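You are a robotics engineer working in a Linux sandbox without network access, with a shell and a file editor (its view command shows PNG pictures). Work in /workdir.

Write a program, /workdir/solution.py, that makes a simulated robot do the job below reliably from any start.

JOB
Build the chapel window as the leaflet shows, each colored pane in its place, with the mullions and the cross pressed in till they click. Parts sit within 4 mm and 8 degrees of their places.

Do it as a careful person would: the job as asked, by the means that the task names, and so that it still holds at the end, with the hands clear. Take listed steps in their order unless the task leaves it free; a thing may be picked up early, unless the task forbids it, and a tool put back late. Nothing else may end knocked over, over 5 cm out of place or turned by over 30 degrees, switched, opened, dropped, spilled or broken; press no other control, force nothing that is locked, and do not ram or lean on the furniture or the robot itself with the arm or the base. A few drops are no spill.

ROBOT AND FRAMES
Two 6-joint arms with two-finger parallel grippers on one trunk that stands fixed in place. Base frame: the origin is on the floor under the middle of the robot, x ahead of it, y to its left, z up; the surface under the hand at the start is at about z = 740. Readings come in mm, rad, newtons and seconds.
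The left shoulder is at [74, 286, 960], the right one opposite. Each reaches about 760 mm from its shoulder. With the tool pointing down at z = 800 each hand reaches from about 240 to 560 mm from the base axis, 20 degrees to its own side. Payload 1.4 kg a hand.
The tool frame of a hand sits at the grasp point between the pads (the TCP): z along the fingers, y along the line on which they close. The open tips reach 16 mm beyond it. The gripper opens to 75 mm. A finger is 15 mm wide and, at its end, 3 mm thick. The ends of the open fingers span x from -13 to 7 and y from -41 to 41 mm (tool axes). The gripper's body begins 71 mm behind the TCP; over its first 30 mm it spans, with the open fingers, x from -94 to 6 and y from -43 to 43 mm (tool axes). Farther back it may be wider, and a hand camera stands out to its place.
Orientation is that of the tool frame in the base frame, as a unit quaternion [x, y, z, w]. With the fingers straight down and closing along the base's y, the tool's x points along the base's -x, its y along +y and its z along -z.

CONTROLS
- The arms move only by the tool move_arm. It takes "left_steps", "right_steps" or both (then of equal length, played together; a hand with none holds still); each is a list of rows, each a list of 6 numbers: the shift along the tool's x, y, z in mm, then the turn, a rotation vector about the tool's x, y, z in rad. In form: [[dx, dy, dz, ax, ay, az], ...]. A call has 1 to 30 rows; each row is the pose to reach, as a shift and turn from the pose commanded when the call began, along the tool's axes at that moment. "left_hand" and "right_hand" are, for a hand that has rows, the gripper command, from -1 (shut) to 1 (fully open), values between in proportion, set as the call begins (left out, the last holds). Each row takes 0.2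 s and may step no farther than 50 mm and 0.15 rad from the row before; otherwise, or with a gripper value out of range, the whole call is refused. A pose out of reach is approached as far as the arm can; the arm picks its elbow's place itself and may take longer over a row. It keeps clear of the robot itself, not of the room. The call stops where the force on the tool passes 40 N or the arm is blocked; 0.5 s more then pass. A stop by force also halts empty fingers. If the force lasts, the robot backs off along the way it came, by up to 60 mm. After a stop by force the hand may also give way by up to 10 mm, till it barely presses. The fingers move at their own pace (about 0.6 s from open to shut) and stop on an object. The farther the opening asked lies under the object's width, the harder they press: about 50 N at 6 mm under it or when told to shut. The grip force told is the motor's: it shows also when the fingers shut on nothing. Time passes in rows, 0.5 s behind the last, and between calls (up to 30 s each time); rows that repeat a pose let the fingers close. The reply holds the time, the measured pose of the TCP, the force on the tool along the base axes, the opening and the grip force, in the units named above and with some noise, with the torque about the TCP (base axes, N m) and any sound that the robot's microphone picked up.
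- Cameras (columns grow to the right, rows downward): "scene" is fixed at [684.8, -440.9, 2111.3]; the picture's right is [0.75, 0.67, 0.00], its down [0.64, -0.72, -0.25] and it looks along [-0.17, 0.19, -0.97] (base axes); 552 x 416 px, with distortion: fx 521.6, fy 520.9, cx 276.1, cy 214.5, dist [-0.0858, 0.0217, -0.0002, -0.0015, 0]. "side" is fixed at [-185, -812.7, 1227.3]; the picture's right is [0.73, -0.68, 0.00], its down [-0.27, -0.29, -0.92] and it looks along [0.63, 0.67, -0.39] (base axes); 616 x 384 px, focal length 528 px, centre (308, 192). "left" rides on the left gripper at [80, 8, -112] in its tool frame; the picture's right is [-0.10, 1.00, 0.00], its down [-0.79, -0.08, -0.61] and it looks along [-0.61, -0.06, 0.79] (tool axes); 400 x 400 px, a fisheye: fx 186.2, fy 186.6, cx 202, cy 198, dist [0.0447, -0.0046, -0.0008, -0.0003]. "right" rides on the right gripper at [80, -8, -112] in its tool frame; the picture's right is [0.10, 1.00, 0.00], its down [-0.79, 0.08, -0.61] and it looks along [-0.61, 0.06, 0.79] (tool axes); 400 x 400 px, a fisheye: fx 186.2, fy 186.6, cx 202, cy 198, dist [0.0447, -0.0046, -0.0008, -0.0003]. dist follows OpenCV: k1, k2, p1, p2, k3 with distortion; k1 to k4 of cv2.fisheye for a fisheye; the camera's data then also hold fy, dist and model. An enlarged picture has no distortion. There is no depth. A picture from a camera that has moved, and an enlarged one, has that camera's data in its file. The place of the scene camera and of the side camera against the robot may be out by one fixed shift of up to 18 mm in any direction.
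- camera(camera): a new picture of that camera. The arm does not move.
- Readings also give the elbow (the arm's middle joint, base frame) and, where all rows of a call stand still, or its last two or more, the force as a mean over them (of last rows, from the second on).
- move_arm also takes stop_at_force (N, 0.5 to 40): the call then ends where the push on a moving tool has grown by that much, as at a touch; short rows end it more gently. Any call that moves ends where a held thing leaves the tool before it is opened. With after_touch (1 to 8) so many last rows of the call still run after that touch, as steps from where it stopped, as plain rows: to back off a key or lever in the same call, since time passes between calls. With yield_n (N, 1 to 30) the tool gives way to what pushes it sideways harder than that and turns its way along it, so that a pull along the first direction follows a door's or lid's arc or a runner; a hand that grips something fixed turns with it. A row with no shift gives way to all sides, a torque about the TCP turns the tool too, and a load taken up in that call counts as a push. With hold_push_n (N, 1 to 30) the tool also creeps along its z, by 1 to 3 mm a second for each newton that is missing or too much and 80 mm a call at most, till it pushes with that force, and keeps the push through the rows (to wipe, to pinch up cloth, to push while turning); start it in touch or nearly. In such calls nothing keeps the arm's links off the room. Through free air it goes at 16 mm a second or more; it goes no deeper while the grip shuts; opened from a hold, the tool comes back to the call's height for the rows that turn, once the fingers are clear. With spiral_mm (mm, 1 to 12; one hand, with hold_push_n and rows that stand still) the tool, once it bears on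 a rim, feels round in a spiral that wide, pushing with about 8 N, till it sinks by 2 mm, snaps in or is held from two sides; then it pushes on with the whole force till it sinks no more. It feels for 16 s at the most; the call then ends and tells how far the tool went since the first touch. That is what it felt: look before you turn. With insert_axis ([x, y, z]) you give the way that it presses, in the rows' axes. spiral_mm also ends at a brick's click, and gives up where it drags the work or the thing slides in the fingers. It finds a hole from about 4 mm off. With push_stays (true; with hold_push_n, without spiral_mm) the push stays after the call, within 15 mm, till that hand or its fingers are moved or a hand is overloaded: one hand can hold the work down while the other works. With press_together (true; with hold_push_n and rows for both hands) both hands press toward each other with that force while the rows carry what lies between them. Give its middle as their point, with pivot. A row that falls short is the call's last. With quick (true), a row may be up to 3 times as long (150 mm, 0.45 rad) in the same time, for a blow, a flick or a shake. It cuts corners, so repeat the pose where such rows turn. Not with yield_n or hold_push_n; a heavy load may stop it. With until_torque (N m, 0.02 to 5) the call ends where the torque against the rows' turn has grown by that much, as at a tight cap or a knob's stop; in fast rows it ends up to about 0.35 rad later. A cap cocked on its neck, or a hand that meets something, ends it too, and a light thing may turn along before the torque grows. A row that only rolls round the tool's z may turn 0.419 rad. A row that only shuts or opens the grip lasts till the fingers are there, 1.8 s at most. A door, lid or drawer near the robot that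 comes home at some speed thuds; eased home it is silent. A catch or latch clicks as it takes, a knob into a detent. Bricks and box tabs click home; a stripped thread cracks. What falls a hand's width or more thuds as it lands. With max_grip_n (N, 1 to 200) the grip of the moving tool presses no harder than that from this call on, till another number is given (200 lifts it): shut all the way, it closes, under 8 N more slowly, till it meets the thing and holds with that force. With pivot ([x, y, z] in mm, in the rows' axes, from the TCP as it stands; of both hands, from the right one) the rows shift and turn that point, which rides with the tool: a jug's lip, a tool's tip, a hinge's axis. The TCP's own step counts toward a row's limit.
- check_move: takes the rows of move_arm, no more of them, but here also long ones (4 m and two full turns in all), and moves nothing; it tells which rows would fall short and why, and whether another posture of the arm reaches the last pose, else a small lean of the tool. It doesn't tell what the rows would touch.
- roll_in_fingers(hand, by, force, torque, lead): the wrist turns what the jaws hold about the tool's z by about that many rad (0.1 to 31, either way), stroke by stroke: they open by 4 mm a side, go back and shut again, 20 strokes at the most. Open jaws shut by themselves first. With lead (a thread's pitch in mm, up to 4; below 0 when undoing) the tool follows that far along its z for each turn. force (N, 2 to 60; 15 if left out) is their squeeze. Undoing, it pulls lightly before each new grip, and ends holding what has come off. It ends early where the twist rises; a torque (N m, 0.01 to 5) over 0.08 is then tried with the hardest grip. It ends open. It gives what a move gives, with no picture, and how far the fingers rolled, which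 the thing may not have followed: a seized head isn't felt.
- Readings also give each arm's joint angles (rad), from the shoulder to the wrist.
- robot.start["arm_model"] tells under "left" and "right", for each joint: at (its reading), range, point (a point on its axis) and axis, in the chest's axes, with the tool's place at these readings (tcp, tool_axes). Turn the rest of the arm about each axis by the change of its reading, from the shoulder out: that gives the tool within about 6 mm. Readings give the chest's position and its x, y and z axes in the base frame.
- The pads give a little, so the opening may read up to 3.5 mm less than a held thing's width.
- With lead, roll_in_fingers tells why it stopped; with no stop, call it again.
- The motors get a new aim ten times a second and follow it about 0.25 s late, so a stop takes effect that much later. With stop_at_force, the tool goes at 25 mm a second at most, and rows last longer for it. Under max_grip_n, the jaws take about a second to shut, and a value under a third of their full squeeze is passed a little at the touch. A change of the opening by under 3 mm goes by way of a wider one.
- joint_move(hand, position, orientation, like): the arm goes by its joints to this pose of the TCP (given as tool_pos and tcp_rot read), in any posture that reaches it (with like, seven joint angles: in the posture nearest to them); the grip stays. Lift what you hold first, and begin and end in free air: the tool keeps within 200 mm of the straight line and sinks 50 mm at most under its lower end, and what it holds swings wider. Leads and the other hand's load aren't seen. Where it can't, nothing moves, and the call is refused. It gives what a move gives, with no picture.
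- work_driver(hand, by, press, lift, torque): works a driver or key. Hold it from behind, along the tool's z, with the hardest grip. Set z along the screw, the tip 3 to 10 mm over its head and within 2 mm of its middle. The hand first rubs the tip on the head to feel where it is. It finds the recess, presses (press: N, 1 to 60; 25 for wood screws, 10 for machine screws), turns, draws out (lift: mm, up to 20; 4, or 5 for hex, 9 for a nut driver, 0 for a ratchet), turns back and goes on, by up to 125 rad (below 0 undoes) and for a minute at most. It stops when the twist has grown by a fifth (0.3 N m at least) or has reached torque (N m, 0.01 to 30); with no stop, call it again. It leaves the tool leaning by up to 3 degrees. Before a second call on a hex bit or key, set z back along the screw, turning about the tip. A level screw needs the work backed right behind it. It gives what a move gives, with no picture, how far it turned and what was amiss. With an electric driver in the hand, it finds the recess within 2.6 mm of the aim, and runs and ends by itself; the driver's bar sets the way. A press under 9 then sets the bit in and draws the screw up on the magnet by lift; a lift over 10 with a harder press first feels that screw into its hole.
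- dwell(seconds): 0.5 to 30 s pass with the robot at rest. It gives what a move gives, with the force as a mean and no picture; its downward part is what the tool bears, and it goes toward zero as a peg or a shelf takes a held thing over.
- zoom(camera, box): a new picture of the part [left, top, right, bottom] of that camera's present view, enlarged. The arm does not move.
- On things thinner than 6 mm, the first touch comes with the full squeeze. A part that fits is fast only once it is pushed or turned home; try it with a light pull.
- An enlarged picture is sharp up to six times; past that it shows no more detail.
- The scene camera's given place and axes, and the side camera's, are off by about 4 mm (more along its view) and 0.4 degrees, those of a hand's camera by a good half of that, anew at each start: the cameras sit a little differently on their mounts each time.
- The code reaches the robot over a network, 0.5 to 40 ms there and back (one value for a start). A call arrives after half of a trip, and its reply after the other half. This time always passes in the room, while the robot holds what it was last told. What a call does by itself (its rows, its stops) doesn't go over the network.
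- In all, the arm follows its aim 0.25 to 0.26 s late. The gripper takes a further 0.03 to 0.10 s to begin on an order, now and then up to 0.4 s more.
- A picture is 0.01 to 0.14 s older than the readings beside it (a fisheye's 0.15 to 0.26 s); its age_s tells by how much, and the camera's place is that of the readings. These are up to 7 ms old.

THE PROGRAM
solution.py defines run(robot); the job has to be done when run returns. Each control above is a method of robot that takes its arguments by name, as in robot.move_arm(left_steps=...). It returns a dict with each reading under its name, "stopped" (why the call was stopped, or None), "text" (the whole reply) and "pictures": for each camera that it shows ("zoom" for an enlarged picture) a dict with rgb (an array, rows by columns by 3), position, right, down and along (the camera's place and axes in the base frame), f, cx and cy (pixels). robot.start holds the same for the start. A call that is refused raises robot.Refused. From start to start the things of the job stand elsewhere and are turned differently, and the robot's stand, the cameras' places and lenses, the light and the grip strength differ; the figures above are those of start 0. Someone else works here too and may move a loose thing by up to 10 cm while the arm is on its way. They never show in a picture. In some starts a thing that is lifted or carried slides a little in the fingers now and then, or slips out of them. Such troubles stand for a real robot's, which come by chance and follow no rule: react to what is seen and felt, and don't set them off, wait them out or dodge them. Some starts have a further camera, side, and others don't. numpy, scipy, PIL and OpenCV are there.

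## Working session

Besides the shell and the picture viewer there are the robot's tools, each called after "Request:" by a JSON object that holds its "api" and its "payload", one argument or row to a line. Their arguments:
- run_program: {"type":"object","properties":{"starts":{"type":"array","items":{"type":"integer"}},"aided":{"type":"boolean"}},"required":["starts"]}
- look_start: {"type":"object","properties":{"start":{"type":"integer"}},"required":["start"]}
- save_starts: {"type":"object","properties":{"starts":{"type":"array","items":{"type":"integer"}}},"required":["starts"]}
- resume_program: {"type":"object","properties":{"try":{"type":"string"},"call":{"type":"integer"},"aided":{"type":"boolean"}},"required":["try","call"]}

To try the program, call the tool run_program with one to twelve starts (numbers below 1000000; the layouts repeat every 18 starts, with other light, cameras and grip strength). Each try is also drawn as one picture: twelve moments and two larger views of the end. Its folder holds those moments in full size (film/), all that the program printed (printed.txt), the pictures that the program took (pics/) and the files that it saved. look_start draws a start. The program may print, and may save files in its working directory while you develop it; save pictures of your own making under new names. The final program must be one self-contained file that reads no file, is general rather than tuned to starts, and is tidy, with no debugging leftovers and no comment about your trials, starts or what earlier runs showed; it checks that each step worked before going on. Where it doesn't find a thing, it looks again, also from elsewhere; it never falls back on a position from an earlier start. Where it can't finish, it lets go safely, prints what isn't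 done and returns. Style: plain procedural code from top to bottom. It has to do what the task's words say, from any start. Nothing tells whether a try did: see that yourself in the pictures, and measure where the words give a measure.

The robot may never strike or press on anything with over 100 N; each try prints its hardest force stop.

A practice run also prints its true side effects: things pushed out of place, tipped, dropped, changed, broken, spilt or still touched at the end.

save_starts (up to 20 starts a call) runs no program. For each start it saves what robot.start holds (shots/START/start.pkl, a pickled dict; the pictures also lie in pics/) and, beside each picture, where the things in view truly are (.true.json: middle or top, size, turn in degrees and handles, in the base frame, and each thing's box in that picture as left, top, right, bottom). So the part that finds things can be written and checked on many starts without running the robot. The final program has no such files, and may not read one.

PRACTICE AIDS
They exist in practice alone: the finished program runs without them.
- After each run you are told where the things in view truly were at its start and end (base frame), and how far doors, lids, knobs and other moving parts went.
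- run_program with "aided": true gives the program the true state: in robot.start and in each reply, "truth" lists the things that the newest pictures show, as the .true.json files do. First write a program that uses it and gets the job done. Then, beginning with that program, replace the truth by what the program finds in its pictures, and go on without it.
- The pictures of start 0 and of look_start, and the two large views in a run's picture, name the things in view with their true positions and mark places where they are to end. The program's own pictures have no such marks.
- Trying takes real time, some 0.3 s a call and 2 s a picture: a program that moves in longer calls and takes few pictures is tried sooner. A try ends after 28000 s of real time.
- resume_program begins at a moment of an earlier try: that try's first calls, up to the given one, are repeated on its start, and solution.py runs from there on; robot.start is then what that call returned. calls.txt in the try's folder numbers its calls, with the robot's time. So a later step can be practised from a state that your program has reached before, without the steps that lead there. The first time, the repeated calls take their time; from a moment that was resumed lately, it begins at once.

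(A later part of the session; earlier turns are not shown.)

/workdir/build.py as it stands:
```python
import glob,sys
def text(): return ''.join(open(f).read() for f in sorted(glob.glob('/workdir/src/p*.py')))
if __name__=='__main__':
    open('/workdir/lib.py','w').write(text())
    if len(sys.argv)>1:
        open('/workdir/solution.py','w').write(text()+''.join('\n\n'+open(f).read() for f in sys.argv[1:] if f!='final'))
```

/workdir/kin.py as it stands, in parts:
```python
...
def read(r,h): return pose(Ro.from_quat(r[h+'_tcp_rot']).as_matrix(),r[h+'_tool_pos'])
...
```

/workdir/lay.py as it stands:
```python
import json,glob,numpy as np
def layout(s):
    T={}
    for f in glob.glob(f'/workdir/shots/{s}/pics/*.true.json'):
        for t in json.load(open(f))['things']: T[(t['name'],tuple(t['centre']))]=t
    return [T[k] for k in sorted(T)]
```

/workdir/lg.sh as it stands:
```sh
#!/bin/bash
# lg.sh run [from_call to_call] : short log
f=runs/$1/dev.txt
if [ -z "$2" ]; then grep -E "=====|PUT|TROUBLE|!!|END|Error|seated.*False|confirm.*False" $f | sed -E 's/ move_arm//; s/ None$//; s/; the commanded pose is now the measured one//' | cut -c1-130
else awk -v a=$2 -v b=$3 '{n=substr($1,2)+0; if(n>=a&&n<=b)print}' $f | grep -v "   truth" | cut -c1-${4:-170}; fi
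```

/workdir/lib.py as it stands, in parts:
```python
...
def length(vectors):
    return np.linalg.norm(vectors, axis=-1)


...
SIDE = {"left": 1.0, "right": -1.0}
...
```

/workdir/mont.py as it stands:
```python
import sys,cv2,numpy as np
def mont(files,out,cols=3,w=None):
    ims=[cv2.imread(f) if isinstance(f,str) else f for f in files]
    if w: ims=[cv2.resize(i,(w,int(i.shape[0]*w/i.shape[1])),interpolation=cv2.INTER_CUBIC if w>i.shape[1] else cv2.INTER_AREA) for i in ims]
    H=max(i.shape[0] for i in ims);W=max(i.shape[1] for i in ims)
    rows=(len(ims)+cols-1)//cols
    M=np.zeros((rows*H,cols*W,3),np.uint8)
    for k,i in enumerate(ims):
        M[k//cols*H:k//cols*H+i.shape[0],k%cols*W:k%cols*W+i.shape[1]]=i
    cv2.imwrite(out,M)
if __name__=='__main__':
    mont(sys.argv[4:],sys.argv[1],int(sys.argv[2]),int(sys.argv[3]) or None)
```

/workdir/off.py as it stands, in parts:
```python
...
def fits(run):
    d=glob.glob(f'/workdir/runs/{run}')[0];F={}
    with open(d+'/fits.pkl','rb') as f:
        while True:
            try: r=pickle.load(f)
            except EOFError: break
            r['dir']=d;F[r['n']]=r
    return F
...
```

```bash
cd /workdir && cat > t42.py <<'E'
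exec(open('off.py').read())
for d in sorted(glob.glob('runs/02[2-9]_*')+glob.glob('runs/030_*')):
    try: F=fits(d.split('/')[1])
    except Exception as e: continue
    out=[];last={};carries=0
    for n,r in F.items():
        nm=r['names'][0];st=r['state']
        if len(r['names'])==1 and st[nm].get('base') in SIDE and nm.split()[-1][:6]!='finger' and r['result'][1]>.8:
            T=st[st[nm]['base']+' palm']['pose'];P=st[nm]['pose'];c=P[:3,3];m=r['result'][0]
            d3=(m@P)[:3,3]-c;key=r['views'][0]['id']
            if length(d3)>3 and last.get('k')!=key: out.append('%s#%d%s'%(nm[0]+nm[-1],n,d3.round().astype(int).tolist()));last['k']=key
    print(d[5:],len(F),' '.join(out)[:400])
E
python3 t42.py; ./lg.sh 028_start18 395 420 150 | tail -22
```

```text
022_start0 275 m1#44[4, -4, 0] m1#46[-4, 1, 0] m4#79[2, -2, 0] m4#85[-1, 0, -12] p9#110[2, -3, 3] p8#240[1, -2, 2]
022_start1 134 p4#85[1, 0, -7] p9#95[0, 3, 1] p9#97[1, 2, -2]
022_start11 220 m3#53[0, -3, 0] m4#65[4, 3, -1] p7#134[-3, -1, 1] cs#204[-1, 3, 0] cs#207[-3, 0, 3]
022_start13 81 
023_start11 8 
024_start11 29 
025_start11 21 
026_start11 26 cs#19[3, 1, 0]
027_start0 99 m1#20[4, -4, 0] m1#22[-4, 1, 0] m4#58[-3, 0, 3] cs#83[4, 0, -1]
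027_start13 91 m4#50[3, 1, -1] cs#74[-1, -3, 0] cs#75[0, 3, -1]
027_start16 98 cs#86[-1, 4, 1] cs#90[0, -3, -1] cs#94[0, -3, 1]
027_start4 79 m3#31[-1, 1, 7] ge#58[-1, 2, -4]
028_start18 183 m2#49[3, -1, -3] m3#60[2, 1, -4] p4#83[5, -1, 3] m3#134[2, 3, 0] m2#153[2, 1, 3]
028_start21 226 l1#22[2, 0, -3] m1#48[-1, 0, -4] m3#70[3, -1, 1]
028_start24 287 m2#75[0, 2, -6] m2#84[-1, -3, -6] m3#100[3, 0, -2] m3#101[-2, 1, 2] p6#164[-4, 0, 2] p7#189[-2, 0, 3]
028_start28 169 m3#53[-11, 7, -2] m2#65[0, 3, 0] m2#68[-3, 1, 5] m2#71[-1, 1, 3] m3#76[2, 8, 1] m3#78[-4, 2, 1] m4#86[0, 3, 0] m1#99[3, 1, -4]
029_start19 314 p2#125[-5, -6, -8] p2#129[-1, -2, 2] p2#134[-3, -4, 0] p2#137[-2, -3, 1] p2#146[-3, -5, 0]
029_start21 667 m1#62[2, -2, -4] m4#107[1, 0, -8] p7#263[-3, -1, 0] p8#426[-4, -1, 0] cs#472[4, -1, -3] cs#576[-4, 0, 4]
029_start26 328 m3#86[-2, 0, 4] m3#90[-2, 0, 3]
029_start28 554 m4#101[0, 4, 3] m4#103[-3, 2, 0] m1#151[2, 2, -4] m3#184[2, 3, 0] cs#514[0, -2, 8] cs#516[1, -1, -3]
030_start20 1880 m2#1869[2, 1, -4] m2#1876[2, 0, -3]
030_start22 568 m1#131[0, 0, -11] ge#467[0, 0, -7]
030_start25 3294 cs#2017[-1, -5, -7] m4#2126[-1, 2, -19]
030_start29 2411 p1#1465[-1, -1, -13] m4#2395[-1, 0, -7] m4#2398[-7, 4, 0]
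[396 972s]     settle (1.0, 0.02) (0.0 -0.0 1.7|0.4)
[397 975s]    !! move_arm snap None
[397 975s] closed 17.1 [-0.76  0.   -1.48]
[399 982s]   fit#132 mullion 3 1 found 0.50 move [0.7 0.5 0.4] [0.  1.2 0.1]
[399 982s]   fit#133 mullion 3 1 found 0.38 move [-0.1  2.7 -6.1] [-2.4  0.9  0.5]
[400 989s]    !! move_arm pop, pop None
[402 992s]   fit#134 mullion 3 2 found 0.95 move [-0.5  0.8  0.1] [ 1.1 -1.1 -0.2]
[402 992s]   fit#135 mullion 3 2 found 0.95 move [-0.5  1.5 -0.1] [ 0.8 -1.1 -0. ]
[402 992s]   fit#136 plinth 2 found 0.11 move [0.7 4.  3.2] [ 0.4 -0.3  0.2]
[402 992s] TROUBLE the plinth is not where it was | missing plinth [(None, 27.1), ('mullion 3', 17.1)]
[414 1041s]   fit#137 plinth 1 found 0.41 move [15.5  3.2  1.3] [ 0.1 -0.4 -4.3]
[414 1041s]   fit#138 plinth 1 found 0.79 move [15.4  3.1  1.2] [ 0.2 -0.5 -4.3]
[414 1041s] confirm plinth True [458. -64. 740.] -94
[417 1063s]    !! move_arm thud stopped in row 21 (right hand): the held thing left the tool; the commanded pose is now the measured one
[417 1064s] TROUBLE the right arm stopped: stopped in row 21 (right hand): the held thing left the tool; the commanded pose is now the measured one | 
```

```bash
cd /workdir && ./lg.sh 030_start29 47 152 150 | grep -v "found 0.[0-4]" | head -70
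```

```text
[47 173s] DROP light 1 [514. 360. 831.]
[48 176s] TROUBLE injected drop | missing None [('light 1', 48.3), (None, 75.1)]
[56 188s]   fit#24 mullion rack 1 found 0.94 move [-1.1  6.2 -2.2] [0.2 0.3 0.7]
[56 188s] still there light 1 False
[63 213s] locate light 1 [526. 414. 755.] False [573. 166. 749.] [-0.82  0.56 -0.13]
[65 223s]   fit#59 mullion rack 1 found 0.93 move [ 1.3 -4.2  2.7] [-0.1 -0.2 -0.3]
[67 229s] locate light 1 [558. 127. 755.] False [688. 263. 598.] [-0.99  0.13  0.11]
[69 236s]   fit#93 mullion rack 1 found 0.83 move [-2.5  4.5 -2.2] [-0.2  0.5  0.5]
[71 243s] locate light 1 [514. 361. 755.] False [553. 176. 763.] [-0.34 -0.08 -0.94]
[77 260s] locate light 1 [529. 411. 755.] False [434. 512. 878.] [ 0.54 -0.08  0.84]
[79 266s]   fit#158 mullion rack 1 found 0.96 move [-0.1 -3.   3.2] [ 0.  -0.6 -0.4]
[79 266s]   fit#159 holder 1 found 0.92 move [ 1.5  0.6 -1.7] [ 0.  -0.2 -0. ]
[81 272s] locate light 1 [535. 154. 755.] False [ 529. -138.  682.] [0.09 0.46 0.88]
[87 291s] locate light 1 [519. 414. 755.] False [544. 223. 750.] [ 0.3   0.95 -0.05]
[90 301s]   fit#224 mullion rack 1 found 0.96 move [-0.6 -0.2  1.1] [-0.1 -0.  -0. ]
[90 301s]   fit#225 holder 1 found 0.89 move [ 0.3 -0.2 -0.9] [-0. -0. -0.]
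[92 308s] locate light 1 [526. 157. 755.] False [227.  79. 780.] [ 0.57 -0.76  0.31]
[106 354s]   fit#258 mullion rack 1 found 0.95 move [-0.7 -1.2  0.1] [ 0.   0.1 -0.1]
[106 354s]   fit#259 holder 1 found 0.72 move [ 1.8  0.9 -2.1] [ 0.  -0.   0.1]
[108 361s] locate light 1 [366. 184. 755.] False [579. 196. 739.] [-0.61 -0.09 -0.79]
[120 405s] locate light 1 [736. 471. 755.] False [732. 409. 734.] [ 0.41  0.05 -0.91]
[122 414s]   fit#324 plinth 1 found 1.00 move [-7.7 -0.1  4.9] [-0.5  0.2  2.2]
[122 414s]   fit#325 mullion rack 1 found 0.88 move [2.3 2.6 0.9] [ 0.1 -0.1  0.4]
[124 422s] locate light 1 [539.  91. 755.] False [468.  65. 766.] [ 0.27 -0.01  0.96]
[132 463s]   fit#359 plinth 1 found 1.00 move [-1.9 -1.8  0.3] [-0.1  0.2 -0.1]
[132 463s]   fit#360 mullion rack 1 found 0.97 move [ 1.  -0.4  0.8] [ 0.1 -0.1 -0. ]
[134 471s] locate light 1 [567.  42. 755.] False [468.  64. 759.] [ 0.03 -1.   -0.02]
[136 479s]   fit#393 mullion rack 1 found 1.00 move [ 1.4  4.3 -2.3] [0.2 0.1 0.3]
[138 486s] locate light 1 [596. 196. 755.] False [580. 195. 778.] [ 0.85 -0.1   0.52]
[146 526s]   fit#426 mullion rack 1 found 0.97 move [-2.5 -2.1  0.4] [ 0.2 -0.1 -0.4]
[148 534s] locate light 1 [580. 236. 755.] False [481. 399. 768.] [-0.08  0.26 -0.96]
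[150 542s]   fit#459 mullion rack 1 found 0.95 move [-0.2  3.1 -4.3] [0.3 0.2 0.2]
[152 552s] locate light 1 [515. 350. 755.] False [ 852. -502.  157.] [ 0.27 -0.95  0.15]
[152 552s] TROUBLE light 1 was not found | missing light 1 [(None, 0.0), (None, 75.1)]
```

```bash
cd /workdir && ls && wc -l src/*.py
```

```text
__pycache__
a.txt
a1.py
b.txt
build.py
c0.py
dev.py
dev.txt
drop.py
e1.py
e10.py
e2.py
e3.py
e5.py
e6.py
e7.py
e8.py
e9.py
ed.py
hooks.py
k0.py
kin.py
lay.py
lg.sh
lg2.sh
lib.py
m1.py
mont.py
off.py
pics
plot.py
reach.py
rect.py
runs
seg.py
shots
solution.py
src
src_old6
src_old7
src_old8
st.py
stands.pkl
start0
summ.py
t1.py
t10.py
t11.py
t12.py
t13.py
t14.py
t15.py
t16.py
t17.py
t18.py
t19.py
t2.py
t20.py
t21.py
t22.py
t23.py
t24.py
t25.py
t26.py
t27.py
t28.py
t29.py
t3.py
t30.py
t31.py
t32.py
t33.py
t34.py
t35.py
t36.py
t37.py
t38.py
t39.py
t4.py
t40.py
t41.py
t42.py
t5.py
t6.py
t7.py
t8.py
t9.py
v
vc.py
vf.py
vz.py
  136 src/p1_arm.py
  141 src/p2_shapes.py
  397 src/p3_vision.py
  176 src/p4_move.py
  229 src/p5_plan.py
  337 src/p6_look.py
  371 src/p7_job.py
 1787 total
```

```bash
cd /workdir && cat src/p7_job.py
```

```text
# ---------------------------------------------------------------- handling a part

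def top_of(name):
    return apply(things[name]["pose"], [(0, 0, SHAPES[things[name]["shape"]]["points"][:, 2].max())])[0]


def inspect(arm, name):
    """Look at a part that stands ahead of the hand."""
    view, base = picture(arm), things[name]["base"]
    if not sight(arm, base, [view]):
        raise Trouble(f"the {base} is not where it was", base)
    if base != name and not refit(name, [view], things[name]["pose"] @ shift(z=8), [(0.8, 0.6, 0.1, 0.02, 0.01, 0.02)]):
        raise Trouble(f"{name} is not in the {base}", name)


def check_grip(arm, views):
    """See how the held part sits in the fingers: it may have slid or swung between the pads."""
    spreads = [(1, 0.6, 1, 0.008, 0.007, 0.008), (5, 0.6, 6, 0.008, 0.01, 0.008), (10, 0.6, 12, 0.008, 0.25, 0.008)]
    if arm.opening < arm.width / 2:
        raise Trouble(f"{arm.held} has left the hand")
    seen = refit(arm.held, views, arm.tool @ shift(z=5), spreads)
    arm.grip = inverse(arm.tool) @ things[arm.held]["pose"]
    return seen


def grab(move):
    """Shut the fingers on a part."""
    arm, name, width = move.arm, move.name, move.grip[1]

    def goal(rise=0.0):
        return shift(z=rise) @ things[name]["pose"] @ move.grasp

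    belief.tried.append((name, arm.hand, move.grip))
    above = outline_of(name)[:, 2].max() - apply(goal(), [(6, 0, 16)])[0, 2] + 18
    travel(arm, joints_for(arm.hand, goal(above)), gape(width))
    inspect(arm, name)
    settle(arm, goal(above - 5), TIPS, 2.0, 0.03)
    slide(arm, goal(4))
    sight(arm, things[name]["base"], [picture(arm)])
    settle(arm, goal(), TIPS, 0.8, 0.015)
    set_fingers(arm, 0)
    if not max(0.8, width - 4.5) < arm.opening < width + 3:
        set_fingers(arm, gape(width))
        raise Trouble(f"the fingers did not close on {name}", name)
    miss = step_between(goal(), arm.tool)
    arm.held, arm.width, things[name]["base"] = name, arm.opening, arm.hand
    arm.grip = inverse(move.grasp @ from_step(miss * [1, 0, 1, 0, 1, 0]))
    for place in STEPS:
        place.part = None if place.part == name else place.part


def pick(move):
    grab(move)
    slide(move.arm, shift(z=45) @ move.arm.tool)
    check_grip(move.arm, [picture(move.arm)])


def catches_due():
    return sum(place.catch for place in STEPS if place.part)


def press_home(arm, catches):
    """Push straight down, harder each time, till so many catches have been heard to take; then ease off."""
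    for push in (3.0, 4.5, 6.0):
        drive(arm, [joints_for(arm.hand, shift(z=-1.5) @ arm.tool)], push)
        if belief.latched >= catches:
            break
    if push > 3:
        drive(arm, [arm.joints], 3.0)


def press_on_top(arm, name):
    """Press a part home with the shut finger tips."""
    set_fingers(arm, 0)
    corners = np.array([(6, 0, 15.6), (-7.4, 0, 15.6)])
    tip = corners[apply(arm.tool, corners)[:, 2].argmin()]
    goal = shift(*top_of(name) - apply(arm.tool, [tip])[0]) @ arm.tool
    for _ in range(3):
        slide(arm, shift(z=6) @ goal)
        settle(arm, shift(z=4) @ goal, tip, 1.0, 0.05)
        slide(arm, goal)
        press_home(arm, catches_due())
        if belief.latched >= catches_due():
            break
    lift(arm, 25)


def let_go(arm, place):
    """Open the fingers, draw back, and check that the part sits in its place."""
    name, arm.held = arm.held, None
    things[name].update(base="plinth" if place.on else name, pose=place_pose(place))
    if place.on:
        place.part = name
    else:
        set_down(name, place.pose)
        doubt(name, [2, 2, 0, 0, 0, 0.03])
    set_fingers(arm, arm.width + 10)
    lift(arm, 50)
    if place.on and not is_seated(arm, name):
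        things[name]["pose"], place.part = place_pose(place, place.entry), None
        raise Trouble(f"{name} does not sit in its place", name)


def is_seated(arm, name):
    """Look at a part that was just let go: from where the hand is, and then from other sides."""
    for swing in (None, 0.0, 0.7, -0.7):
        arm, view = (arm, picture(arm)) if swing is None else look_over(middle_of(name), 230, swing, 30 * DEG)
        if not sight(arm, "plinth", [view]):
            continue
        seat, views = things[name]["pose"], [view, close_up(arm, view, outline_of(name))]
        seen = refit(name, views, seat, [(1, 1, 1.5, 0.02, 0.02, 0.02), (2, 2, 6, 0.05, 0.05, 0.03)], 0.5)
        off = abs(outline_of(name) - apply(seat, SHAPES[things[name]["shape"]]["points"]))
        if not seen or off.max() > 3.5 or kind_of(name) in ("pane", "mullion"):
            things[name]["pose"] = seat
        if seen and off.max() < {"cross": 6, "mullion": 12}.get(kind_of(name), 3.5):
            return True
    return False


def put(arm, place):
    """Take the held part to a place, guided by the hand's camera, and leave it there."""
    name, turns = arm.held, SYMMETRIES[kind_of(arm.held)]
    costs = working_costs(arm, place_pose(place, place.release) @ turns @ inverse(arm.grip), arm.width + 10, 0.2)
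    if not np.isfinite(costs.min()):
        raise Trouble(f"{name} can't be put there as it is held")
    twist = turns[costs.argmin()]
    foot, dropped = apply(inverse(twist), [(0, 0, 0)]), place.release > place.entry

    def goal(rise):
        return place_pose(place, rise) @ twist @ inverse(arm.grip)

    def foot_now():
        return apply(things[name]["pose"], foot)[0]

    def height():
        return foot_now()[2] - place_pose(place)[2, 3]

    def look():
        view = picture(arm)
        mouth = apply(place_pose(place, place.entry), circle(place.span, 0, corners=8))
        views = [view, close_up(arm, view, np.vstack([mouth, foot_now()]))]
        if not check_grip(arm, views) and place.on:
            raise Trouble(f"{name} is not seen in the hand")
        if not sight(arm, "plinth", views) and place.on:
            raise Trouble("the plinth is not where it was", "plinth")
        if place.on == "gable":
            refit("gable", views, things["gable"]["pose"], [(1.2, 0.6, 0.3, 0.01, 0.002, 0.005)])

    def line_up(aside):
        slide(arm, goal(place.entry + 9))
        for count in range(5):
            lean = shoulder_lean(arm, foot_now())
            across = lean * (6.5 if dropped else 8.5) + aside * unit((foot_now() - (arm.tool @ arm.mount)[:3, 3])[:2])
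            was_there = settle(arm, shift(*across) @ goal(place.entry + 6), apply(arm.grip, foot)[0], 0.7, 0.012, lean)
            if count and (was_there or not place.on):
                break
            look()

    def enter():
        low = max(place.release, place.entry - 7) if place.on else -1.5
        for push, slack in ((0.0, 2.2), (0.0, 3.3), (0.3, 3.3)) if dropped else ((0.8, 2.2), (2.0, 2.2)):
            dip(arm, foot_now(), height() - low, push)
            if height() < low + slack + 5 * (not place.on):
                return True
        return False

    belief.worked_at = place_pose(place)[:3, 3]
    asides = (-40, 40) if name == "gable" and abs(arm.grip[1, 1]) > 0.7 else (0,)
    hovers = joints_for(arm.hand, goal(place.entry + 25) @ shift(y=np.array(asides)))
    travel(arm, hovers[leeway(hovers).argmax()])
    look()
    for aside in (0.0, 0.0, 1.4, -1.4):
        line_up(aside)
        if enter():
            break
    else:
        raise Trouble(f"{name} does not go in")
    if place.catch and not place.release:
        slide(arm, goal(0))
        press_home(arm, catches_due() + 1)
    let_go(arm, place)
    if place.catch and place.release:
        press_on_top(arm, name)


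# ---------------------------------------------------------------- the job

MULLION_TOP = PLINTH_TOP - SOCKET_DEPTH + MULLION_LENGTH
WINDOW = SOCKETS[0][1]
STEPS = [
    *(make_place("light", shift(x, y, PLINTH_TOP - RECESS_DEPTH), "plinth", RECESS_DEPTH, span=25) for x, y in RECESSES),
    *(make_place("mullion", shift(x, y, PLINTH_TOP - SOCKET_DEPTH), "plinth", SOCKET_DEPTH, span=25, catch=True)
      for x, y in SOCKETS),
    *(make_place(paint + " pane", shift(x, WINDOW, z), "plinth", MULLION_TOP - z, MULLION_TOP - z + 0.5, span=42)
      for z, paints in zip(PLINTH_TOP + PANE_HEIGHT * np.arange(3), PANE_ROWS) for x, paint in zip((-64, 0, 64), paints)),
    make_place("gable", shift(0, WINDOW, MULLION_TOP - GABLE_DEPTH), "plinth", GABLE_DEPTH, GABLE_DEPTH + 1.5, span=110),
    make_place("cross", shift(z=GABLE_TOP - BOSS_DEPTH), "gable", BOSS_DEPTH, 5.0, span=22, catch=True),
]
MULLION_STEPS, GABLE_STEP = STEPS[2:6], STEPS[-2]
MOST_STEPS, MOST_FAILURES = 120, 10


def loose_parts(shape_name):
    placed = [place.part for place in STEPS]
    return [name for name, thing in things.items() if thing["shape"] == shape_name and name not in placed]


def next_move(place):
    """The next move towards filling a place: straight there, by way of the table, or to make room."""
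    names = loose_parts(place.shape)
    move = cheapest(direct_move(name, place) for name in names)
    if move.cost > 1.8:
        move = cheapest([move, move_by_table(names, place)])
    for name in names:
        if not np.isfinite(move.cost):
            points = [things[name]["pose"][:3, 3], place_pose(place)[:3, 3]]
            others = list(in_the_way(name, place, [other for other in loose_parts("mullion") if other != name]))
            move = move_by_table(others, MULLION_STEPS[-1], points) if others else move
    if not np.isfinite(move.cost):
        raise Trouble(f"no hand can take a {place.shape} to its place", names[0])
    return move


def set_aside(arm):
    """Stand the held part on the table."""
    spots = free_spots(arm.held)
    poses = np.array([spot.pose for spot in spots]).reshape(-1, 1, 4, 4) @ SYMMETRIES[kind_of(arm.held)]
    costs = working_costs(arm, poses @ inverse(arm.grip), gape(arm.width)).min(1)
    if not np.isfinite(costs).any():
        raise Trouble(f"there is no spot for {arm.held}")
    put(arm, spots[costs.argmin()])


def loosest_mullion():
    """The place whose mullion stands farthest from true; those that were pressed again already count less."""
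    places, offs = [place for place in MULLION_STEPS if place.part], []
    arm, view = look_over(np.mean([top_of(place.part) for place in places], 0) - [0, 0, 50], 260, slant=35 * DEG)
    if not sight(arm, "plinth", [view]):
        raise Trouble("the plinth is not where it was", "plinth")
    for place in places:
        seat = things[place.part]["pose"] = place_pose(place)
        top = top_of(place.part)
        refit(place.part, [close_up(arm, view, [top - [0, 0, 25]]), view], seat @ shift(z=8),
              [(0.3, 0.3, 1, 0.006, 0.006, 0.01), (0.3, 0.3, 1, 0.04, 0.04, 0.02)])
        offs.append(top_of(place.part) - top)
    scores = [min(length(off), 3) - length((top_of(place.part) - belief.worked_at)[:2]) / 100
              - 2 * belief.reseated.count(place.part) for place, off in zip(places, offs)]
    return places[np.argmax(scores)]


def press_cross():
    """Come down on the cross once more with the shut finger tips, wherever the gable stands."""
    poses, costs = grasps_for(0, 0, 0, 0, 0, 0)
    tools = shift(*top_of("gable") + [0, 0, 6]) @ turn(Z, np.arange(0, 360, 30) * DEG)[:, None] @ poses
    arm, costs = min(((arm, working_costs(arm, tools, 0) + costs) for arm in arms.values()), key=lambda way: way[1].min())
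    if np.isfinite(costs.min()):
        travel(arm, joints_for(arm.hand, shift(z=25) @ tools.reshape(-1, 4, 4)[costs.argmin()]), 20)
        inspect(arm, "gable")
        press_on_top(arm, "gable")


def secure():
    """A catch has let go or never took: press the cross again, or the likeliest mullion, with the gable off."""
    if len(belief.reseated) > 14:
        raise Trouble("a catch is open")
    if STEPS[-1].part and len(belief.reseated) % 6 == 0:
        things["gable"]["shape"] = GABLE_STEP.shape = "crown"
        things.pop("cross", None)
        belief.reseated.append("cross")
        press_cross()
        return
    if GABLE_STEP.part:
        move = move_by_table(["gable"], GABLE_STEP)
        if not np.isfinite(move.cost):
            raise Trouble("no hand can take the gable off")
        pick(move)
        put(move.arm, move.place)
        return
    place, catches = loosest_mullion(), belief.latched + 1
    belief.reseated.append(place.part)
    move = direct_move(place.part, place, widths=[18])
    move = move if move.cost < 2.5 else direct_move(place.part, place)
    if np.isfinite(move.cost):
        grab(move)
        slide(move.arm, place_pose(place) @ inverse(move.arm.grip))
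        press_home(move.arm, catches)
        let_go(move.arm, place)


def recover(trouble):
    """Take the hands out of the work, and note what has to be looked for."""
    if trouble.missing and trouble.missing not in belief.lost:
        belief.lost.append(trouble.missing)
    for arm in arms.values():
        if arm.held:
            set_fingers(arm, 0)
        if arm.held and arm.opening < arm.width / 2:
            belief.lost.insert(0, arm.held)
            things[arm.held]["base"], arm.held = arm.held, None
        for place in MULLION_STEPS:
            if arm.held and length((things[arm.held]["pose"] - place_pose(place))[:3, 3]) < 4:
                let_go(arm, place)
        if clearance(arm.hand, arm.joints, arm.opening, load_of(arm)) < 15:
            lift(arm, 40)


def take_step(failures):
    """Do the next thing that the job needs; False when there is none left."""
    place = next((place for place in STEPS if not place.part), None)
    carrier = next((arm for arm in arms.values() if arm.held), None)
    if "plinth" not in things:
        survey()
    elif belief.lost:
        (search_rack if belief.lost[0] in RACKS else search_part)(belief.lost[0])
        belief.lost.pop(0)
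    elif loose_parts("tinted pane"):
        name_panes()
    elif carrier and things[carrier.held]["shape"] == place.shape and failures % 3:
        put(carrier, place)
    elif carrier:
        set_aside(carrier)
    elif belief.latched < catches_due():
        secure()
    elif place:
        belief.reseated.clear()
        move = next_move(place)
        pick(move)
        put(move.arm, move.place)
    else:
        return False
    return True


def finish(robot):
    """Set down what is still held, take the hands away, and tell what is not done."""
    for arm in arms.values():
        try:
            if arm.held:
                set_aside(arm)
            travel(arm, PARKED)
        except (Trouble, robot.Refused) as error:
            print("The", arm.hand, "hand could not get clear:", error)
    left = [place.shape for place in STEPS if not place.part]
    if left:
        print("Not in place:", ", ".join(left))
    if belief.latched < catches_due():
        print("Not all catches have clicked home.")


def run(robot):
    wake(robot)
    trouble, failures, done = None, 0, 0
    for _ in range(MOST_STEPS):
        try:
            if trouble:
                recover(trouble)
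            trouble = None
            if not take_step(failures):
                break
        except (Trouble, robot.Refused) as error:
            trouble, failures = error if isinstance(error, Trouble) else Trouble(str(error)), failures + 1
        filled = sum(bool(place.part) for place in STEPS)
        if filled > done:
            done, failures = filled, 0
        if failures > MOST_FAILURES:
            break
    if trouble:
        print("Given up:", trouble)
    finish(robot)
```

```bash
cd /workdir && cat src/p1_arm.py src/p2_shapes.py
```

```text
"""Build the chapel window: tea lights, mullions, three rows of panes, gable, cross.

Every part is found in the pictures by fitting a model of its edges. The camera on the hand then
guides the hand to the part and the part to its place. Lengths are in mm, angles in rad, and
poses are 4 x 4 matrices in the base frame.
"""
import itertools
from types import SimpleNamespace

import cv2
import numpy as np
from scipy.optimize import linear_sum_assignment
from scipy.spatial import ConvexHull
from scipy.spatial.transform import Rotation

X, Y, Z = 0, 1, 2
DEG = np.pi / 180
TABLE = 740.0


# ---------------------------------------------------------------- poses

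def shift(x=0.0, y=0.0, z=0.0):
    x, y, z = np.broadcast_arrays(x, y, z)
    pose = np.tile(np.eye(4), x.shape + (1, 1))
    pose[..., :3, 3] = np.stack([x, y, z], -1)
    return pose


def turn(axis, angle):
    i, j = (axis + 1) % 3, (axis + 2) % 3
    pose = np.tile(np.eye(4), np.shape(angle) + (1, 1))
    pose[..., i, i] = pose[..., j, j] = np.cos(angle)
    pose[..., j, i] = np.sin(angle)
    pose[..., i, j] = -np.sin(angle)
    return pose


def inverse(pose):
    return np.linalg.inv(pose)


def apply(pose, points):
    return np.asarray(points, float) @ pose[..., :3, :3].swapaxes(-1, -2) + pose[..., None, :3, 3]


def from_step(step):
    """The pose for a shift and a rotation vector."""
    pose = shift(*step[:3])
    pose[:3, :3] = Rotation.from_rotvec(step[3:]).as_matrix()
    return pose


def step_between(first, second):
    """Shift and rotation vector from one pose to another, along the axes of the first."""
    pose = inverse(first) @ second
    return np.concatenate([pose[..., :3, 3], Rotation.from_matrix(pose[..., :3, :3]).as_rotvec()], -1)


def length(vectors):
    return np.linalg.norm(vectors, axis=-1)


def unit(vectors):
    return vectors / (length(vectors)[..., None] + 1e-12)


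def heading(pose):
    return np.arctan2(pose[1, 0], pose[0, 0])


def on_table(x, y, yaw):
    return shift(x, y, TABLE) @ turn(Z, yaw)


# ---------------------------------------------------------------- the arms' geometry

SIDE = {"left": 1.0, "right": -1.0}
OTHER = {"left": "right", "right": "left"}
LOWEST = np.array([-2.583, -1.536, 0.035, -1.536, 0.035, -2.059])
HIGHEST = np.array([3.019, 2.059, 3.054, 1.536, 3.107, 2.059])
DOWN = turn(Y, np.pi)
WRIST = np.array([-44.0, 0.0, -166.3])


def links(hand, joints):
    """The frames of the six joints and of the tool."""
    s, q = SIDE[hand], np.moveaxis(joints, -1, 0)
    steps = [shift(60, 300 * s, 960) @ turn(Z, -s * q[0]),
             shift(x=20) @ turn(Y, q[1]),
             shift(z=264) @ turn(Y, q[2] - np.pi / 2),
             shift(245, 0, 60) @ turn(Y, q[3] - np.pi / 2),
             shift(z=-74) @ turn(X, s * (q[4] - np.pi / 2)),
             turn(Z, s * q[5]),
             DOWN @ shift(*-WRIST)]
    return list(itertools.accumulate(steps, np.matmul))


def tool_at(hand, joints):
    return links(hand, joints)[-1]


def jacobian(hand, joints, point):
    """How a point that rides on the tool shifts and turns with each joint."""
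    s, frames = SIDE[hand], links(hand, joints)
    axes = np.array([f[:3, k] for f, k in zip(frames, (Z, Y, Y, Y, X, Z))])
    axes *= np.array([-s, 1, 1, 1, s, s])[:, None]
    origins = np.array([f[:3, 3] for f in frames[:6]])
    return np.vstack([np.cross(axes, point - origins).T, axes.T])


def joints_for(hand, pose):
    """The joint angles for a tool pose, NaN where it is out of reach."""
    s = SIDE[hand]
    wrist = apply(pose, [WRIST])[..., 0, :] - [60, 300 * s, 960]
    swing = np.arctan2(wrist[..., 1], wrist[..., 0])
    local = turn(Z, -swing) @ pose
    pitch = np.arctan2(-local[..., 2, 2], local[..., 0, 2])
    out = length(wrist[..., :2]) - 20 - 74 * np.cos(pitch)
    up = wrist[..., 2] + 74 * np.sin(pitch)
    forearm = np.hypot(245, 60)
    cosine = (out ** 2 + up ** 2 - 264 ** 2 - forearm ** 2) / (2 * 264 * forearm)
    bend = np.arccos(np.where(abs(cosine) <= 1, cosine, np.nan))
    shoulder = np.arctan2(out, up) - np.arctan2(forearm * np.sin(bend), 264 + forearm * cosine)
    elbow = bend + np.arctan2(60, 245)
    rest = turn(Y, np.pi / 2 - pitch) @ local @ DOWN
    return np.stack([-s * swing, shoulder, elbow, pitch - shoulder - elbow + np.pi / 2,
                     np.pi / 2 + s * np.arctan2(-rest[..., 1, 2], rest[..., 2, 2]),
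                     s * np.arctan2(-rest[..., 0, 1], rest[..., 0, 0])], -1)


def leeway(joints):
    """The least angle left to a joint's end, a stretched elbow or a folded wrist."""
    room = np.minimum(joints - LOWEST, HIGHEST - joints).min(-1)
    room = np.minimum(room, 0.5 * (joints[..., 2] - 0.5))
    return np.nan_to_num(np.minimum(room, 1.25 - abs(joints[..., 4] - np.pi / 2)), nan=-1.0)


# ---------------------------------------------------------------- shapes

OUTLINE, RIM, LIP = 0, 1, 2


def solid(points, paint, faint=False):
    """A convex solid with its planes and edges. A faint one hides things but is not looked for."""
    points = np.array(points, float)
    planes = ConvexHull(points).equations
    planes = planes[~np.triu(length(planes[:, None] - planes) < 1e-3, 1).any(0)]
    lies_on = abs(points @ planes[:, :3].T + planes[:, 3]) < 0.01
    edges = []
    for a, b in itertools.combinations(range(len(planes)), 2):
        ends = points[lies_on[:, a] & lies_on[:, b]]
        if len(ends) > 1 and not faint:
            order = np.argsort(ends @ np.cross(planes[a, :3], planes[b, :3]))
            edges.append((ends[order[0]], ends[order[-1]], planes[a, :3], planes[b, :3], OUTLINE, paint))
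    return {"points": points, "planes": planes, "edges": edges, "paint": paint}


def rectangle(wide, deep, z, x=0.0, y=0.0):
    return np.array([[x + a * wide / 2, y + b * deep / 2, z] for a, b in ((1, 1), (-1, 1), (-1, -1), (1, -1))])


def circle(radius, z, x=0.0, y=0.0, corners=24):
    angles = np.arange(corners) * 2 * np.pi / corners
    return np.stack([x + radius * np.cos(angles), y + radius * np.sin(angles), 0 * angles + z], -1)


def block(wide, deep, bottom, top, paint, x=0.0, y=0.0, faint=False):
    return solid([*rectangle(wide, deep, bottom, x, y), *rectangle(wide, deep, top, x, y)], paint, faint)


def slab(wide, deep, height, paint, chamfer=1.0):
    """A block with its upper and lower edges broken."""
    rings = [(chamfer, 0), (0, chamfer), (0, height - chamfer), (chamfer, height)]
    return solid([p for inset, z in rings for p in rectangle(wide - 2 * inset, deep - 2 * inset, z)], paint)


def hole(outer, inner, paint):
    """The edges of a hole: its lip on the surface, and its rim below the chamfer."""
    up, edges = np.array([0, 0, 1.0]), []
    for a, b, c, d in zip(outer, np.roll(outer, -1, 0), inner, np.roll(inner, -1, 0)):
        chamfer, wall = unit(np.cross(b - a, c - a)), unit(np.cross(up, b - a))
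        edges += [(a, b, up, chamfer, LIP, paint), (c, d, chamfer, wall, RIM, paint)]
    return edges


def shape(solids, holes=(), spacing=1.5):
    """Solids and holes, with points spread along all of their edges."""
    rows = []
    for a, b, first, second, kind, paint in [e for s in solids for e in s["edges"]] + sum(holes, []):
        count = max(1, int(length(b - a) / spacing))
        for part in (np.arange(count) + 0.5) / count:
            rows.append((a + (b - a) * part, unit(b - a), first, second, kind, paint,
                         min(part, 1 - part) * length(b - a) if length(b - a) > 6 else 3.0))
    keys = ("at", "along", "first", "second", "kind", "paint", "from_end")
    return {"solids": solids, "points": np.vstack([s["points"] for s in solids]),
            "edges": {key: np.array([row[k] for row in rows]) for k, key in enumerate(keys)}}


PLINTH_TOP = 24.0
SOCKETS = [(x, -28.0) for x in (-96, -32, 32, 96)]
RECESSES = [(-50.0, 30.0), (50.0, 30.0)]
RACK_SOCKETS = [(x, 0.0) for x in (-84, -28, 28, 84)]
PANE_SLOTS = [(x, y) for y in (-70, 0, 70) for x in (-75, 0, 75)]
PANE_ROWS = [("green", "red", "green"), ("blue", "yellow", "blue"), ("purple", "white", "purple")]
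PANE_PAINTS = ("green", "red", "blue", "yellow", "purple", "white")
RACK_FLOOR = 6.0
MULLION_LENGTH = 149.0
PANE_HEIGHT = 40.0
GABLE_TOP = 70.0
RECESS_DEPTH, SOCKET_DEPTH, GABLE_DEPTH, BOSS_DEPTH = 6.0, 16.0, 11.0, 12.0


def socket(wide, deep, z, x, y, paint, chamfer=1.1):
    return hole(rectangle(wide + 2 * chamfer, deep + 2 * chamfer, z, x, y),
                rectangle(wide, deep, z - chamfer, x, y), paint)


def mullion_shape():
    solids = []
    for side in (1, -1):
        rings = [(13.0, 3.1, 7.5, 0.0), (16.0, 3.1, 9.0, 1.5), (16.0, 3.1, 9.0, 143.0), (13.0, 4.9, 7.5, 149.0)]
        solids.append(solid([p for wide, inner, outer, z in rings
                             for p in rectangle(wide, outer - inner, z, y=side * (inner + outer) / 2)], "brown"))
    return shape(solids + [block(6, 12, 1, 145, "brown", faint=True)])


def pane_shape(paint):
    rings = [(52, 0), (56, 2), (56, PANE_HEIGHT - 2), (52, PANE_HEIGHT)]
    return shape([solid([p for wide, z in rings for p in rectangle(wide, 5, z)], paint)])


def gable_solids():
    arch = [(110, 0), (110, 17), (90, 30.3), (55, 44.2), (14, 54.1)]
    boss = [*rectangle(28, 26.2, 50), *rectangle(28, 26.2, GABLE_TOP - 1.2), *rectangle(25.6, 23.8, GABLE_TOP)]
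    return [solid([(a * x, b * 15, z) for x, z in arch for a in (1, -1) for b in (1, -1)], "brown"), solid(boss, "brown")]


def cross_solids(foot):
    post = [*rectangle(7, 7, foot), *rectangle(10, 10, foot + 1.5), *rectangle(10, 10, foot + 66)]
    return [solid(post, "gold"), block(38, 10.2, foot + 40.3, foot + 50.2, "gold")]


def finger_shape(side):
    """A finger whose pad lies in the plane y = 0."""
    rings = [[(x, side * y, z) for x in (6, inner) for y in (0, thick)]
             for z, inner, thick in ((15.6, -7.4, 1.9), (-12, -27, 6.6), (-50, -53, 22.3), (-71, -70, 24))]
    return shape([solid(rings[k] + rings[k + 1], "black", faint=k == 2) for k in range(3)])


SHAPES = {
    "plinth": shape([slab(250, 125, PLINTH_TOP, "wood")],
                    [socket(16.7, 18.7, PLINTH_TOP, x, y, "wood") for x, y in SOCKETS]
                    + [hole(circle(21.5, PLINTH_TOP, x, y), circle(20.45, PLINTH_TOP - 1.2, x, y), "wood")
                       for x, y in RECESSES]),
    "mullion rack": shape([slab(220, 60, 26, "wood")], [socket(19.2, 21.2, 26, x, y, "wood") for x, y in RACK_SOCKETS]),
    "pane rack": shape([slab(235, 190, 22, "wood")]),
    "holder": shape([slab(56, 56, 16, "wood")]),
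    "light": shape([solid([*circle(18.5, 0), *circle(19, 0.5), *circle(19, 16), *circle(18, 17)], "white"),
                    block(8, 8, 17, 36, "flame", faint=True)]),
    "mullion": mullion_shape(),
    "gable": shape(gable_solids(), [socket(11, 11, GABLE_TOP, 0, 0, "brown", 1.4)]),
    "cross": shape(cross_solids(0), spacing=1.0),
    "crown": shape(gable_solids() + cross_solids(GABLE_TOP - BOSS_DEPTH)),
    "stand": shape([block(421, 192, 0, 3, "white"),
                    solid([*rectangle(421, 3, 0, y=-94.5), *rectangle(421, 3, 270, y=54)], "white"),
                    solid([*rectangle(260, 180, 0), *rectangle(260, 2, 225, y=32)], "white", faint=True)], spacing=5),
    "shelf": shape([block(245, 860, 780, 850, "black", x=45, faint=True),
                    block(70, 70, 850, 1700, "black", x=-45, faint=True),
                    block(140, 140, 0, 780, "black", faint=True),
                    *(block(110, 110, 850, 1000, "black", x=60, y=y, faint=True) for y in (-300, 300))]),
    "finger+": finger_shape(1),
    "finger-": finger_shape(-1),
    "palm": shape([block(100, 110, -170, -68, "black", x=-44, faint=True)]),
    **{paint + " pane": pane_shape(paint) for paint in (*PANE_PAINTS, "tinted")},
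}
WEIGHTS = {"gable": 1.5, "crown": 1.6, "mullion": 0.2, "light": 0.15}
```

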